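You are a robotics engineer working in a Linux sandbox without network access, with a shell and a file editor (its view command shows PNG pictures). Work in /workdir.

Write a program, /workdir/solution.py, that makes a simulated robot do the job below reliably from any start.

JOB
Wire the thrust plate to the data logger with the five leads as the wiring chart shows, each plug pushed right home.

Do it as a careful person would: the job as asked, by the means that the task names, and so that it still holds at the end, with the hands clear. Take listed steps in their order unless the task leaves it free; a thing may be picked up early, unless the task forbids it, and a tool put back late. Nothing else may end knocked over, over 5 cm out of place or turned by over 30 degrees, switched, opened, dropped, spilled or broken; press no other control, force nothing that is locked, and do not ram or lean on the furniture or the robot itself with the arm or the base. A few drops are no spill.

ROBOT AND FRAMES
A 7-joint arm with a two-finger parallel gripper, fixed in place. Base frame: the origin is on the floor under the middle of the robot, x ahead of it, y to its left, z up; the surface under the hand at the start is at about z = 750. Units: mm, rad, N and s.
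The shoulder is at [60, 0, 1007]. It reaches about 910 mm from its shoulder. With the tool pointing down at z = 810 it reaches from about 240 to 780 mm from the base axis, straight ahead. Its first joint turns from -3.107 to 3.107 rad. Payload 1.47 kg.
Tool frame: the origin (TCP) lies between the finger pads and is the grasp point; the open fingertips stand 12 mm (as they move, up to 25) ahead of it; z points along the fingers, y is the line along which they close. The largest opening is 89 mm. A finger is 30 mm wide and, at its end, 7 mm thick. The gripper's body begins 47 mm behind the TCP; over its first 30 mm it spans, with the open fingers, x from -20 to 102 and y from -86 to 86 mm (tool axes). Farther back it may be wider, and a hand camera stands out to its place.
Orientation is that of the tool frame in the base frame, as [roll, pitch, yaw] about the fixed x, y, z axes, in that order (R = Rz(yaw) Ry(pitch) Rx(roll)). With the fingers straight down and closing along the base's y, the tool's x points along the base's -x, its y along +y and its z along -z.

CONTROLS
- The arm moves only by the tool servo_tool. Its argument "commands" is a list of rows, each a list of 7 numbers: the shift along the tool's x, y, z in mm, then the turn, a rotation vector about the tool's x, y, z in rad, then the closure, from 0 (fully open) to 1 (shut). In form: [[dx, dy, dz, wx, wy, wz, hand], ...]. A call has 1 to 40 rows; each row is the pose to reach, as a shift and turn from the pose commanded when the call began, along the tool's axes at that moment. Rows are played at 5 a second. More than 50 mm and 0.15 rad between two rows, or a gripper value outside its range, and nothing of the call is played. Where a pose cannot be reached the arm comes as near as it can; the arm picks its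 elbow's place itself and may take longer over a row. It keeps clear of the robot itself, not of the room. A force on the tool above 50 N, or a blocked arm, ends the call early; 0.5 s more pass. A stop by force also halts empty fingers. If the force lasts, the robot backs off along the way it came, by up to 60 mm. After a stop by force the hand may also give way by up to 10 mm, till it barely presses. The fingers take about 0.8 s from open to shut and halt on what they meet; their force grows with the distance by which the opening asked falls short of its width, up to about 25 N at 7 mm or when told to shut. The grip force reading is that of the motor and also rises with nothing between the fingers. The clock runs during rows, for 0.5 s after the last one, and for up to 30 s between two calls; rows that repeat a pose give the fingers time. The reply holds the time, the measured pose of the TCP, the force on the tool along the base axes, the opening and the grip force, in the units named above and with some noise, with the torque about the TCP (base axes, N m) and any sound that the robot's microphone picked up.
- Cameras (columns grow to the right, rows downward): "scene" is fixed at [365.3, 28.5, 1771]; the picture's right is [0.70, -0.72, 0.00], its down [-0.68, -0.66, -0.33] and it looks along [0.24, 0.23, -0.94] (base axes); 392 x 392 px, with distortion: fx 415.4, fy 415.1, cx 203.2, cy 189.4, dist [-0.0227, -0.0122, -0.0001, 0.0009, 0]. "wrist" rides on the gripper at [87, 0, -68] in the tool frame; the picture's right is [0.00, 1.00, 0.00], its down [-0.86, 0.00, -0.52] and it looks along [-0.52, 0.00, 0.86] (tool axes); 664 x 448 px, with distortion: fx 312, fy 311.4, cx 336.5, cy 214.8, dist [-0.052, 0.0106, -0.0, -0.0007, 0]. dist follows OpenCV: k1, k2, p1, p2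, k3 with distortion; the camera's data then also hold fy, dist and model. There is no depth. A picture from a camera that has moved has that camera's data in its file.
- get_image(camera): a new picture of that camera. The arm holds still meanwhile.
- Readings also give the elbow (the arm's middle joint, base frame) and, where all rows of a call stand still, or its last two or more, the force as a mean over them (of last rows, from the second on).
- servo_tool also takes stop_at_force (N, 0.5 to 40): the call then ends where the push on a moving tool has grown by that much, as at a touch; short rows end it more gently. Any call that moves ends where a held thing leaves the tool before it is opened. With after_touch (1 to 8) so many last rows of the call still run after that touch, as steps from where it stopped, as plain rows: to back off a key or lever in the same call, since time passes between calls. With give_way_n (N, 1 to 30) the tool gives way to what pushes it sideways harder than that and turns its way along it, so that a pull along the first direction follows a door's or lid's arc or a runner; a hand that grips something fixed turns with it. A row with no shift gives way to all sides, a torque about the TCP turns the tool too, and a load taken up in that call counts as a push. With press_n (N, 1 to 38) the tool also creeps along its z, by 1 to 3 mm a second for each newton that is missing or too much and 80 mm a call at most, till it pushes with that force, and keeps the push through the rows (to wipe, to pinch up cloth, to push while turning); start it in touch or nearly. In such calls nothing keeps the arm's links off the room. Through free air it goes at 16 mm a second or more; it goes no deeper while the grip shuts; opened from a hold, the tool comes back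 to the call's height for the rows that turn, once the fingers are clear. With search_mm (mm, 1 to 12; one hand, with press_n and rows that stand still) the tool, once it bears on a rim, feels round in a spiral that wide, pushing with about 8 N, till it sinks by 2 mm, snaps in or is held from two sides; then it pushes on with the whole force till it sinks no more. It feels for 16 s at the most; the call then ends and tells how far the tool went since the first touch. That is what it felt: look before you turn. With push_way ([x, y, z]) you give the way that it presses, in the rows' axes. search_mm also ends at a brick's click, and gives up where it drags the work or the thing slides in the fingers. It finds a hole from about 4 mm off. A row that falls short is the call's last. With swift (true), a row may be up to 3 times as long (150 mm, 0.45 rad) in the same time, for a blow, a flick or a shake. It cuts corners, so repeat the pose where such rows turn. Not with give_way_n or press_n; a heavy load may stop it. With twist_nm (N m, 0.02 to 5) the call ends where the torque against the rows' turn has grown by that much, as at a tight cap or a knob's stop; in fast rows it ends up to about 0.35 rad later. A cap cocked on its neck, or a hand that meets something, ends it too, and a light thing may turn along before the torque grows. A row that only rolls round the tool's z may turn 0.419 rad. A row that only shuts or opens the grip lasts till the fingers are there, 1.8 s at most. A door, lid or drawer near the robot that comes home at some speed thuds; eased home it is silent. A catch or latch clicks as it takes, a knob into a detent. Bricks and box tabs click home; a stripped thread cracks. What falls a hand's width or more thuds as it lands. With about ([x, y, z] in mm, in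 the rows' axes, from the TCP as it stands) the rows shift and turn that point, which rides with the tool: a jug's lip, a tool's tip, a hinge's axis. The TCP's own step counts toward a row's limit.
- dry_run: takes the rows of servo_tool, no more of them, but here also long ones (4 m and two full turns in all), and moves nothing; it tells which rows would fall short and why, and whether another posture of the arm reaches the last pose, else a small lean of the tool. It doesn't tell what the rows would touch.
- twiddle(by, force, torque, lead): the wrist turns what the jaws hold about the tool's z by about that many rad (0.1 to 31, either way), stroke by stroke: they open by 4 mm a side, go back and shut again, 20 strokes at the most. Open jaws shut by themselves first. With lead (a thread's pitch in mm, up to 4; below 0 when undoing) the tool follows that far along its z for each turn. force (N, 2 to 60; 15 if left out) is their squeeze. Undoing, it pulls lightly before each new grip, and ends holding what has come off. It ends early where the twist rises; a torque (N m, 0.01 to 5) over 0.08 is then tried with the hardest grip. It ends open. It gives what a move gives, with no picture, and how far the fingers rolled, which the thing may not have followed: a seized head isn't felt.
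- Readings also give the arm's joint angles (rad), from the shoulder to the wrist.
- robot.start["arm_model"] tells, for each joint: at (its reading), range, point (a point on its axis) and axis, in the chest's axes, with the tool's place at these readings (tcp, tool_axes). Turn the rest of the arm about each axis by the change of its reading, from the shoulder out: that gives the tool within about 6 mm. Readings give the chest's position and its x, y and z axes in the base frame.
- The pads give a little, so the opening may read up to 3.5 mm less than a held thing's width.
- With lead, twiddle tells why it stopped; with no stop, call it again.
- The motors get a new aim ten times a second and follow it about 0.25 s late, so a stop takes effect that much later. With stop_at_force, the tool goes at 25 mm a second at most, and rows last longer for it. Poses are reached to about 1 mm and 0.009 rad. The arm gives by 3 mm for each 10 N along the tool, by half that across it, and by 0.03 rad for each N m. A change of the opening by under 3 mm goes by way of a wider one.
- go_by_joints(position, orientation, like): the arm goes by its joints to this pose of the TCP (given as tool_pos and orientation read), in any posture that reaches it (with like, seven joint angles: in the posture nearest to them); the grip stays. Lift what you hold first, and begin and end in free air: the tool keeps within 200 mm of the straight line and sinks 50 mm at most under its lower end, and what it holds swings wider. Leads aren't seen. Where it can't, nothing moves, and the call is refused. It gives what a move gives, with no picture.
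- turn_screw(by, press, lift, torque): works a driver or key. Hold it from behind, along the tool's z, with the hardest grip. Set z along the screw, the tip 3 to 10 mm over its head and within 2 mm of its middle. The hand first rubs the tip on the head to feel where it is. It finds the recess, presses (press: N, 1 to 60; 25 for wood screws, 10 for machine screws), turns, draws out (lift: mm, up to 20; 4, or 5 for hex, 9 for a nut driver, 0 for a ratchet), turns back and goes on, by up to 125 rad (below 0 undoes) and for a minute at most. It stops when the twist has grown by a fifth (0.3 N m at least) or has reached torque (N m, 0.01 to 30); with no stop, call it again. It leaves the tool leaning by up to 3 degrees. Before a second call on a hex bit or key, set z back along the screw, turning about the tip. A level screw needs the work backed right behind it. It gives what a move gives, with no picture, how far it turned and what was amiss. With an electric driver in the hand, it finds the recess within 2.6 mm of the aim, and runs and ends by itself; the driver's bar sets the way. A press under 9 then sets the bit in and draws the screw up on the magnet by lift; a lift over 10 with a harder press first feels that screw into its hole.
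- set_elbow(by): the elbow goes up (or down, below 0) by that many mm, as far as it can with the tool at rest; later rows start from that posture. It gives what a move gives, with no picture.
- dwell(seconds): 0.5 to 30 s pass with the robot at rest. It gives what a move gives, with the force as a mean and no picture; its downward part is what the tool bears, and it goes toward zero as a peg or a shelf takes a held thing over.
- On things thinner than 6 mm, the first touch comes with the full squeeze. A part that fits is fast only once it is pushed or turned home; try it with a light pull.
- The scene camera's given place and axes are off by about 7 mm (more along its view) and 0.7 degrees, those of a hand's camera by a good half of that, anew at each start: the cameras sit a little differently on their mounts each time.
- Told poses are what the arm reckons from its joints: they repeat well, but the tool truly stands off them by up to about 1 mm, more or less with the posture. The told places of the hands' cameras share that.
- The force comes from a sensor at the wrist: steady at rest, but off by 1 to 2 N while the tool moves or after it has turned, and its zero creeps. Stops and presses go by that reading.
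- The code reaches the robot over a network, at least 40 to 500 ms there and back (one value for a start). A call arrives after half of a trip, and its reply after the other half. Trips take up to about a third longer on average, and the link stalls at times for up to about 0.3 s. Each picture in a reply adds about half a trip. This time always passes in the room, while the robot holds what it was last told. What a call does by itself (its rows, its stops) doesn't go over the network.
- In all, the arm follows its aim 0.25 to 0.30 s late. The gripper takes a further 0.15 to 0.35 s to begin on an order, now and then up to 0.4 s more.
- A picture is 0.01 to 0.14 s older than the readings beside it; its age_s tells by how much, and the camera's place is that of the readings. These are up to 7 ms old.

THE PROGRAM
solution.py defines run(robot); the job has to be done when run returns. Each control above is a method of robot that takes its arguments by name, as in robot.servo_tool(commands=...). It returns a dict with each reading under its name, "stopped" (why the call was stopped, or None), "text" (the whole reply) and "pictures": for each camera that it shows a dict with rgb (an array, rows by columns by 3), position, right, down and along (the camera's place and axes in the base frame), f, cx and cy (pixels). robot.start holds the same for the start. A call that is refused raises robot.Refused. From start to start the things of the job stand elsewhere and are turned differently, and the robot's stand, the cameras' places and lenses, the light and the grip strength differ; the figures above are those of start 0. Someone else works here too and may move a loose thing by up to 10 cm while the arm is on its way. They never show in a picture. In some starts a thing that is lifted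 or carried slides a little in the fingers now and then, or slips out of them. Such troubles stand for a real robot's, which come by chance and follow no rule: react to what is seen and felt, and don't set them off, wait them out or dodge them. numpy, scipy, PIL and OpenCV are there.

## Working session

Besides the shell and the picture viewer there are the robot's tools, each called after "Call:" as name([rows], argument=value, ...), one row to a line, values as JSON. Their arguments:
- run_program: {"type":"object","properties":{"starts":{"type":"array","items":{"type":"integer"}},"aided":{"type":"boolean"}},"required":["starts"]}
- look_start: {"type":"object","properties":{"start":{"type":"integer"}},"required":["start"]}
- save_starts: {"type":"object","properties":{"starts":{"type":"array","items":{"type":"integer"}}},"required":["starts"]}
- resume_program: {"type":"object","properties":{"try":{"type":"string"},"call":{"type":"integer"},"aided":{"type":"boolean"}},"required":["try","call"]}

Start 0 reads:
time: 0.0
tool_pos: [474.3, -175.3, 1118.4]
orientation: [-3.142, 0.0, 3.138]
contact_force: [0.0, 0.0, 0.0]
torque: [0.0, 0.0, 0.0]
gripper_width: 88.9
gripper_force: 0.1
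joint angles: [-0.487, -0.082, 0.082, 1.698, 0.007, 1.525, 2.738]
elbow: [87.2, -9.2, 1302.8]
chest position: [0.1, -0.1, 1007.0]
chest axes: [[1.0, -0.0004, 0.0], [0.0004, 1.0, 0.0], [0.0, 0.0, 1.0]]
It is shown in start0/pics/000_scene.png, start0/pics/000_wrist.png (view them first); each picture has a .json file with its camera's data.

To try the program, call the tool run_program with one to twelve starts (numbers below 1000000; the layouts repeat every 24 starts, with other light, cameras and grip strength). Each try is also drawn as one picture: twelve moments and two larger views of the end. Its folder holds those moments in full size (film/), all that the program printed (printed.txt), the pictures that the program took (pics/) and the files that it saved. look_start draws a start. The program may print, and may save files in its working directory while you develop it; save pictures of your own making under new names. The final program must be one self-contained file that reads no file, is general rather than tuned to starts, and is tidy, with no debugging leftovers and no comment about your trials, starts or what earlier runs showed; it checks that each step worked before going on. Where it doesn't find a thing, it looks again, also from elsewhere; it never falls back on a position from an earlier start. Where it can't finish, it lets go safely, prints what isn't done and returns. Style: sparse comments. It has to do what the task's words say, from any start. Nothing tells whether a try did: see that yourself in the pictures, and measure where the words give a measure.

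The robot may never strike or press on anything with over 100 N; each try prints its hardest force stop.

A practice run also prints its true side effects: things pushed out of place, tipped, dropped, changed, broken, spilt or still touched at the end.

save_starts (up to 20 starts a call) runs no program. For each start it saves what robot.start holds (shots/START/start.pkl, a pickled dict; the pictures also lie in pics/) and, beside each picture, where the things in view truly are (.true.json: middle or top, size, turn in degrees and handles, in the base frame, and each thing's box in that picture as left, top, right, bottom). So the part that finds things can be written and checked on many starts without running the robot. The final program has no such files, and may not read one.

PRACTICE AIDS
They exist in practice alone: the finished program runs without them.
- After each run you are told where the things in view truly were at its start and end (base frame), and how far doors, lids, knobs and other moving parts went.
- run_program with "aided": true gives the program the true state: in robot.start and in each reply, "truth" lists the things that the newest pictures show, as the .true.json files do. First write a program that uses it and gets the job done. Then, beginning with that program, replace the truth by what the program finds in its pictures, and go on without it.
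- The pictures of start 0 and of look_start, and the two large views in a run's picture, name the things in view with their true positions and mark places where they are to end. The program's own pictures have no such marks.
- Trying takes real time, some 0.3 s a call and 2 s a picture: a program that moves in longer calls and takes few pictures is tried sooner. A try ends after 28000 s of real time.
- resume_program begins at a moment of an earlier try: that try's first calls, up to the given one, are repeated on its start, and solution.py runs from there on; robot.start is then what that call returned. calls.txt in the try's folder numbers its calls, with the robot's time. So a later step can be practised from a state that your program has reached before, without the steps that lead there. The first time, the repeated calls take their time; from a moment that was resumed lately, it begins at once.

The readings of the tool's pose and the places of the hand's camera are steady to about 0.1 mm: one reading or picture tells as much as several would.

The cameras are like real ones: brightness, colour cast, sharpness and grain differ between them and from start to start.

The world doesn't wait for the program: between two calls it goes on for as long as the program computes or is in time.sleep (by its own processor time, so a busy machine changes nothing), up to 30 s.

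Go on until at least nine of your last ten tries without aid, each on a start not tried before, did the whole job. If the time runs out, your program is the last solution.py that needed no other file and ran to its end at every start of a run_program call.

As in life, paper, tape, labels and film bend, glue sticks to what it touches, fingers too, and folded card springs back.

```bash
cd /workdir && ls -laR . | head -50 && cat start0/pics/*.json
```

```text
.:
total 16
drwxr-xr-x  4 agent agent 4096 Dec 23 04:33 .
drwxr-xr-x 22 root  root  4096 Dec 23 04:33 ..
drwxr-xr-x  2 agent agent 4096 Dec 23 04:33 pics
drwxr-xr-x  3 agent agent 4096 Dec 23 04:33 start0

./pics:
total 8
drwxr-xr-x 2 agent agent 4096 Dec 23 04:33 .
drwxr-xr-x 4 agent agent 4096 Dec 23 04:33 ..

./start0:
total 12
drwxr-xr-x 3 agent agent 4096 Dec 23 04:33 .
drwxr-xr-x 4 agent agent 4096 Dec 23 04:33 ..
drwxr-xr-x 2 agent agent 4096 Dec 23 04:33 pics

./start0/pics:
total 704
drwxr-xr-x 2 agent agent   4096 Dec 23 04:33 .
drwxr-xr-x 3 agent agent   4096 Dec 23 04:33 ..
-rw-r--r-- 1 agent agent    274 Jan  1  1970 000_scene.json
-rw-r--r-- 1 agent agent 258597 Jan  1  1970 000_scene.png
-rw-r--r-- 1 agent agent    270 Jan  1  1970 000_wrist.json
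-rw-r--r-- 1 agent agent 439818 Jan  1  1970 000_wrist.png
{"position": [365.3, 28.5, 1771.0], "right": [0.6963, -0.7177, 0.0], "down": [-0.6771, -0.6569, -0.3318], "along": [0.2381, 0.231, -0.9434], "f": 415.4, "cx": 203.2, "cy": 189.4, "fy": 415.1, "dist": [-0.0227, -0.0122, -0.0001, 0.0009, 0], "model": "radial", "age_s": 0.075}{"position": [387.4, -175.7, 1186.2], "right": [0.0042, 1.0, 0.0008], "down": [0.8547, -0.004, 0.5191], "along": [0.5191, -0.0015, -0.8547], "f": 312.0, "cx": 336.5, "cy": 214.8, "fy": 311.4, "dist": [-0.052, 0.0106, -0.0, -0.0007, 0], "model": "radial", "age_s": 0.025}
```

View /workdir/start0/pics/000_scene.png

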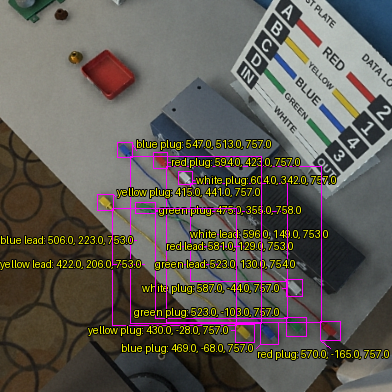

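View /workdir/start0/pics/000_wrist.png

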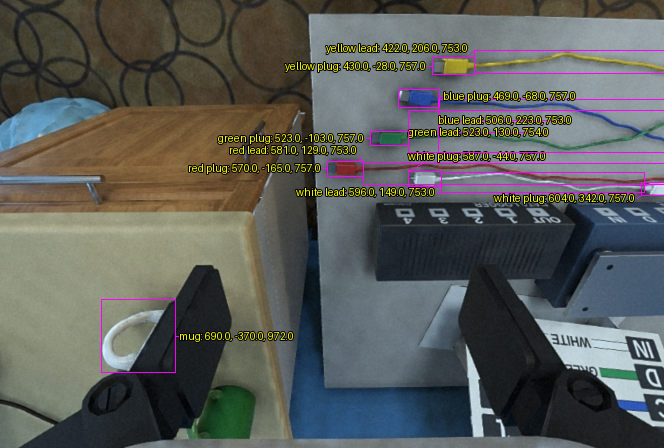

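Call:
save_starts(starts=[0,1,2,3,4,5,6,7,8,9,10,11,12,13,14,15,16,17,18,19])

```text
shots/0: start.pkl, pics/000_scene.true.json, pics/000_wrist.true.json
shots/1: start.pkl, pics/000_scene.true.json, pics/000_wrist.true.json
shots/2: start.pkl, pics/000_scene.true.json, pics/000_wrist.true.json
shots/3: start.pkl, pics/000_scene.true.json, pics/000_wrist.true.json
shots/4: start.pkl, pics/000_scene.true.json, pics/000_wrist.true.json
shots/5: start.pkl, pics/000_scene.true.json, pics/000_wrist.true.json
shots/6: start.pkl, pics/000_scene.true.json, pics/000_wrist.true.json
shots/7: start.pkl, pics/000_scene.true.json, pics/000_wrist.true.json
shots/8: start.pkl, pics/000_scene.true.json, pics/000_wrist.true.json
shots/9: start.pkl, pics/000_scene.true.json, pics/000_wrist.true.json
shots/10: start.pkl, pics/000_scene.true.json, pics/000_wrist.true.json
shots/11: start.pkl, pics/000_scene.true.json, pics/000_wrist.true.json
shots/12: start.pkl, pics/000_scene.true.json, pics/000_wrist.true.json
shots/13: start.pkl, pics/000_scene.true.json, pics/000_wrist.true.json
shots/14: start.pkl, pics/000_scene.true.json, pics/000_wrist.true.json
shots/15: start.pkl, pics/000_scene.true.json, pics/000_wrist.true.json
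shots/16: start.pkl, pics/000_scene.true.json, pics/000_wrist.true.json
shots/17: start.pkl, pics/000_scene.true.json, pics/000_wrist.true.json
shots/18: start.pkl, pics/000_scene.true.json, pics/000_wrist.true.json
shots/19: start.pkl, pics/000_scene.true.json, pics/000_wrist.true.json
```

Call:
save_starts(starts=[20,21,22,23,24,25,26,27,28,29,30,31,32,33,34,35,36,37,38,39])

```text
shots/20: start.pkl, pics/000_scene.true.json, pics/000_wrist.true.json
shots/21: start.pkl, pics/000_scene.true.json, pics/000_wrist.true.json
shots/22: start.pkl, pics/000_scene.true.json, pics/000_wrist.true.json
shots/23: start.pkl, pics/000_scene.true.json, pics/000_wrist.true.json
shots/24: start.pkl, pics/000_scene.true.json, pics/000_wrist.true.json
shots/25: start.pkl, pics/000_scene.true.json, pics/000_wrist.true.json
shots/26: start.pkl, pics/000_scene.true.json, pics/000_wrist.true.json
shots/27: start.pkl, pics/000_scene.true.json, pics/000_wrist.true.json
shots/28: start.pkl, pics/000_scene.true.json, pics/000_wrist.true.json
shots/29: start.pkl, pics/000_scene.true.json, pics/000_wrist.true.json
shots/30: start.pkl, pics/000_scene.true.json, pics/000_wrist.true.json
shots/31: start.pkl, pics/000_scene.true.json, pics/000_wrist.true.json
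shots/32: start.pkl, pics/000_scene.true.json, pics/000_wrist.true.json
shots/33: start.pkl, pics/000_scene.true.json, pics/000_wrist.true.json
shots/34: start.pkl, pics/000_scene.true.json, pics/000_wrist.true.json
shots/35: start.pkl, pics/000_scene.true.json, pics/000_wrist.true.json
shots/36: start.pkl, pics/000_scene.true.json, pics/000_wrist.true.json
shots/37: start.pkl, pics/000_scene.true.json, pics/000_wrist.true.json
shots/38: start.pkl, pics/000_scene.true.json, pics/000_wrist.true.json
shots/39: start.pkl, pics/000_scene.true.json, pics/000_wrist.true.json
```

```bash
cd /workdir && nproc && free -g && python3 -c "import cv2, scipy, numpy, sys; print(cv2.__version__, scipy.__version__, numpy.__version__, sys.version)"; pip list 2>/dev/null | head -60; which gcc g++ cc
```

```text
2
               total        used        free      shared  buff/cache   available
Mem:               3           0           3           0           0           3
Swap:              0           0           0
4.12.0 1.16.1 2.3.5 3.13.15 (main, Aug  5 2026, 12:25:43) [GCC 15.3.0]which: no gcc in (/usr/local/sbin:/usr/local/bin:/usr/sbin:/usr/bin:/sbin:/bin)
which: no g++ in (/usr/local/sbin:/usr/local/bin:/usr/sbin:/usr/bin:/sbin:/bin)
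which: no cc in (/usr/local/sbin:/usr/local/bin:/usr/sbin:/usr/bin:/sbin:/bin)
```

```bash
cd /workdir && ls -R shots/0 && cat shots/0/pics/000_scene.true.json && echo && cat shots/0/pics/000_wrist.true.json && python3 -c "
import pickle
s=pickle.load(open('shots/0/start.pkl','rb'))
for k,v in s.items():
    if k=='pictures':
        for c,p in v.items():
            print(c,{a:(b if a!='rgb' else b.shape) for a,b in p.items()})
    else: print(k,repr(v))
"
```

```text
shots/0:
pics
start.pkl

shots/0/pics:
000_scene.json
000_scene.png
000_scene.true.json
000_wrist.json
000_wrist.png
000_wrist.true.json
{"time_s": 0.0, "things": [{"name": "white lead", "centre": [596.0, 149.0, 753.0], "corners": [[588.0, -21.0, 757.0], [603.0, 319.0, 757.0], [603.0, 319.0, 757.0], [588.0, -21.0, 757.0]], "top_z": 757.0, "box": [190, 183, 287, 281]}, {"name": "white plug", "centre": [604.0, 342.0, 757.0], "size": [17.0, 15.0, 50.0], "yaw": 177.0, "tilt": 90, "foot_top_z": [750.0, 765.0], "box": [178, 171, 192, 184]}, {"name": "white plug", "centre": [587.0, -44.0, 757.0], "size": [17.0, 15.0, 50.0], "yaw": -2.0, "tilt": 90, "foot_top_z": [750.0, 765.0], "box": [286, 279, 302, 296]}, {"name": "red lead", "centre": [581.0, 129.0, 753.0], "corners": [[571.0, -141.0, 757.0], [592.0, 399.0, 757.0], [592.0, 399.0, 757.0], [571.0, -141.0, 757.0]], "top_z": 757.0, "box": [166, 166, 321, 322]}, {"name": "red plug", "centre": [594.0, 423.0, 757.0], "size": [17.0, 15.0, 53.0], "yaw": 175.0, "tilt": 90, "foot_top_z": [750.0, 765.0], "box": [153, 152, 167, 168]}, {"name": "red plug", "centre": [570.0, -165.0, 757.0], "size": [17.0, 15.0, 53.0], "yaw": -2.0, "tilt": 90, "foot_top_z": [750.0, 765.0], "box": [320, 321, 340, 340]}, {"name": "green lead", "centre": [523.0, 130.0, 754.0], "corners": [[524.0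, -79.0, 757.0], [524.0, -79.0, 757.0], [485.0, 332.0, 758.0], [485.0, 332.0, 758.0]], "top_z": 758.0, "box": [155, 211, 287, 318]}, {"name": "green plug", "centre": [475.0, 355.0, 758.0], "size": [17.0, 15.0, 53.0], "yaw": -157.0, "tilt": 89, "foot_top_z": [750.0, 765.0], "box": [135, 202, 155, 213]}, {"name": "green plug", "centre": [523.0, -103.0, 757.0], "size": [17.0, 15.0, 53.0], "yaw": 0.0, "tilt": 90, "foot_top_z": [750.0, 765.0], "box": [286, 317, 306, 336]}, {"name": "blue lead", "centre": [506.0, 223.0, 753.0], "corners": [[472.0, -44.0, 757.0], [546.0, 489.0, 757.0], [546.0, 489.0, 757.0], [472.0, -44.0, 757.0]], "top_z": 757.0, "box": [130, 156, 261, 323]}, {"name": "blue plug", "centre": [547.0, 513.0, 757.0], "size": [17.0, 15.0, 53.0], "yaw": 176.0, "tilt": 90, "foot_top_z": [750.0, 765.0], "box": [117, 142, 132, 157]}, {"name": "blue plug", "centre": [469.0, -68.0, 757.0], "size": [17.0, 15.0, 53.0], "yaw": -8.0, "tilt": 90, "foot_top_z": [750.0, 765.0], "box": [260, 322, 278, 344]}, {"name": "yellow lead", "centre": [422.0, 206.0, 753.0], "corners": [[429.0, -4.0, 757.0], [429.0, -4.0, 757.0], [415.0, 416.0, 757.0], [415.0, 416.0, 757.0]], "top_z": 757.0, "box": [112, 208, 236, 325]}, {"name": "yellow plug", "centre": [415.0, 441.0, 757.0], "size": [17.0, 15.0, 53.0], "yaw": -178.0, "tilt": 90, "foot_top_z": [750.0, 765.0], "box": [97, 194, 113, 210]}, {"name": "yellow plug", "centre": [430.0, -28.0, 757.0], "size": [17.0, 15.0, 53.0], "yaw": 2.0, "tilt": 90, "foot_top_z": [750.0, 765.0], "box": [235, 324, 254, 342]}, {"name": "mug", "centre": [690.0, -370.0, 972.0], "size": [116.0, 78.0, 95.0], "yaw": -120.0, "tilt": 0, "foot_top_z": [925.0, 1020.0], "handles": [[663.0, -417.0, 980.0]]}]}
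{"time_s": 0.0, "things": [{"name": "white lead", "centre": [596.0, 149.0, 753.0], "corners": [[588.0, -21.0, 757.0], [603.0, 319.0, 757.0], [603.0, 319.0, 757.0], [588.0, -21.0, 757.0]], "top_z": 757.0, "box": [441, 172, 644, 192]}, {"name": "white plug", "centre": [604.0, 342.0, 757.0], "size": [17.0, 15.0, 50.0], "yaw": 177.0, "tilt": 90, "foot_top_z": [750.0, 765.0], "box": [641, 182, 672, 195]}, {"name": "white plug", "centre": [587.0, -44.0, 757.0], "size": [17.0, 15.0, 50.0], "yaw": -2.0, "tilt": 90, "foot_top_z": [750.0, 765.0], "box": [408, 171, 441, 186]}, {"name": "red lead", "centre": [581.0, 129.0, 753.0], "corners": [[571.0, -141.0, 757.0], [592.0, 399.0, 757.0], [592.0, 399.0, 757.0], [571.0, -141.0, 757.0]], "top_z": 757.0, "box": [363, 163, 687, 184]}, {"name": "red plug", "centre": [594.0, 423.0, 757.0], "size": [17.0, 15.0, 53.0], "yaw": 175.0, "tilt": 90, "foot_top_z": [750.0, 765.0]}, {"name": "red plug", "centre": [570.0, -165.0, 757.0], "size": [17.0, 15.0, 53.0], "yaw": -2.0, "tilt": 90, "foot_top_z": [750.0, 765.0], "box": [327, 161, 363, 176]}, {"name": "green lead", "centre": [523.0, 130.0, 754.0], "corners": [[524.0, -79.0, 757.0], [524.0, -79.0, 757.0], [485.0, 332.0, 758.0], [485.0, 332.0, 758.0]], "top_z": 758.0, "box": [408, 110, 687, 152]}, {"name": "green plug", "centre": [475.0, 355.0, 758.0], "size": [17.0, 15.0, 53.0], "yaw": -157.0, "tilt": 89, "foot_top_z": [750.0, 765.0]}, {"name": "green plug", "centre": [523.0, -103.0, 757.0], "size": [17.0, 15.0, 53.0], "yaw": 0.0, "tilt": 90, "foot_top_z": [750.0, 765.0], "box": [370, 131, 408, 145]}, {"name": "blue lead", "centre": [506.0, 223.0, 753.0], "corners": [[472.0, -44.0, 757.0], [546.0, 489.0, 757.0], [546.0, 489.0, 757.0], [472.0, -44.0, 757.0]], "top_z": 757.0, "box": [438, 99, 687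, 152]}, {"name": "blue plug", "centre": [547.0, 513.0, 757.0], "size": [17.0, 15.0, 53.0], "yaw": 176.0, "tilt": 90, "foot_top_z": [750.0, 765.0]}, {"name": "blue plug", "centre": [469.0, -68.0, 757.0], "size": [17.0, 15.0, 53.0], "yaw": -8.0, "tilt": 90, "foot_top_z": [750.0, 765.0], "box": [398, 89, 439, 107]}, {"name": "yellow lead", "centre": [422.0, 206.0, 753.0], "corners": [[429.0, -4.0, 757.0], [429.0, -4.0, 757.0], [415.0, 416.0, 757.0], [415.0, 416.0, 757.0]], "top_z": 757.0, "box": [474, 50, 685, 73]}, {"name": "yellow plug", "centre": [415.0, 441.0, 757.0], "size": [17.0, 15.0, 53.0], "yaw": -178.0, "tilt": 90, "foot_top_z": [750.0, 765.0]}, {"name": "yellow plug", "centre": [430.0, -28.0, 757.0], "size": [17.0, 15.0, 53.0], "yaw": 2.0, "tilt": 90, "foot_top_z": [750.0, 765.0], "box": [432, 57, 474, 74]}, {"name": "mug", "centre": [690.0, -370.0, 972.0], "size": [116.0, 78.0, 95.0], "yaw": -120.0, "tilt": 0, "foot_top_z": [925.0, 1020.0], "handles": [[663.0, -417.0, 980.0]], "box": [101, 299, 175, 372]}]}stopped None
text 'time: 0.0\ntool_pos: [474.3, -175.3, 1118.4]\norientation: [-3.142, 0.0, 3.138]\ncontact_force: [0.0, 0.0, 0.0]\ntorque: [0.0, 0.0, 0.0]\ngripper_width: 88.9\ngripper_force: 0.1\njoint angles: [-0.487, -0.082, 0.082, 1.698, 0.007, 1.525, 2.738]\nelbow: [87.2, -9.2, 1302.8]\nchest position: [0.1, -0.1, 1007.0]\nchest axes: [[1.0, -0.0004, 0.0], [0.0004, 1.0, 0.0], [0.0, 0.0, 1.0]]'
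time 0.0
tool_pos [474.3, -175.3, 1118.4]
orientation [-3.142, 0.0, 3.138]
contact_force [0.0, 0.0, 0.0]
torque [0.0, 0.0, 0.0]
gripper_width 88.9
gripper_force 0.1
joint angles [-0.487, -0.082, 0.082, 1.698, 0.007, 1.525, 2.738]
elbow [87.2, -9.2, 1302.8]
chest position [0.1, -0.1, 1007.0]
chest axes [[1.0, -0.0004, 0.0], [0.0004, 1.0, 0.0], [0.0, 0.0, 1.0]]
scene {'position': array([ 365.3,   28.5, 1771. ]), 'right': array([ 0.6963, -0.7177,  0.    ]), 'down': array([-0.6771, -0.6569, -0.3318]), 'along': array([ 0.2381,  0.231 , -0.9434]), 'f': 415.4, 'cx': 203.2, 'cy': 189.4, 'fy': 415.1, 'dist': array([-0.0227, -0.0122, -0.0001,  0.0009,  0.    ]), 'model': 'radial', 'age_s': 0.075, 'rgb': (392, 392, 3)}
wrist {'position': array([ 387.4, -175.7, 1186.2]), 'right': array([4.2e-03, 1.0e+00, 8.0e-04]), 'down': array([ 0.8547, -0.004 ,  0.5191]), 'along': array([ 0.5191, -0.0015, -0.8547]), 'f': 312.0, 'cx': 336.5, 'cy': 214.8, 'fy': 311.4, 'dist': array([-0.052 ,  0.0106, -0.    , -0.0007,  0.    ]), 'model': 'radial', 'age_s': 0.025, 'rgb': (448, 664, 3)}
arm_model {'at': [-0.48642, -0.0829, 0.08168, 1.69838, 0.00733, 1.52594, 2.73842], 'range': [[-3.05433, 3.05433], [-2.02458, 2.05949], [-3.05433, 3.05433], [-0.05236, 3.15905], [-3.05433, 3.05433], [-1.65806, 3.10669], [-3.05433, 3.05433]], 'point': [[60.0, 0.0, 0.0], [60.0, 0.0, 0.0], [38.6, 11.3, 292.0], [86.7, -9.3, 296.3], [404.5, -145.1, 358.3], [404.5, -145.1, 358.3], [474.4, -175.0, 261.3]], 'axis': [[0.0, 0.0, 1.0], [0.4674, 0.884, 0.0], [-0.0731, 0.0387, 0.9966], [0.394, 0.9191, -0.0068], [0.9181, -0.3939, -0.045], [0.3943, 0.919, 0.0006], [0.0, 0.0007, -1.0]], 'slides': [False, False, False, False, False, False, False], 'tcp': [474.4, -174.9, 111.5], 'tool_axes': [[-1.0, 0.0022, 0.0], [0.0022, 1.0, 0.0007],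 [0.0, 0.0007, -1.0]]}
```

```bash
cd /workdir && mkdir -p dev view && cat > dev/mont.py <<'E'
import pickle, cv2, numpy as np, sys
def load(i): return pickle.load(open(f'/workdir/shots/{i}/start.pkl','rb'))
if __name__=='__main__':
    for g in range(4):
        ims=[cv2.resize(load(i)['pictures']['scene']['rgb'],None,fx=1.5,fy=1.5,interpolation=cv2.INTER_CUBIC) for i in range(g*6,g*6+6)]
        m=np.vstack([np.hstack(ims[:3]),np.hstack(ims[3:])])
        cv2.imwrite(f'/workdir/view/scene{g}.png',m[...,::-1])
        ims=[load(i)['pictures']['wrist']['rgb'] for i in range(g*6,g*6+6)]
        m=np.vstack([np.hstack(ims[:2]),np.hstack(ims[2:4]),np.hstack(ims[4:])])
        cv2.imwrite(f'/workdir/view/wrist{g}.png',m[...,::-1])
E
python3 dev/mont.py
```

```text
(no output)
```

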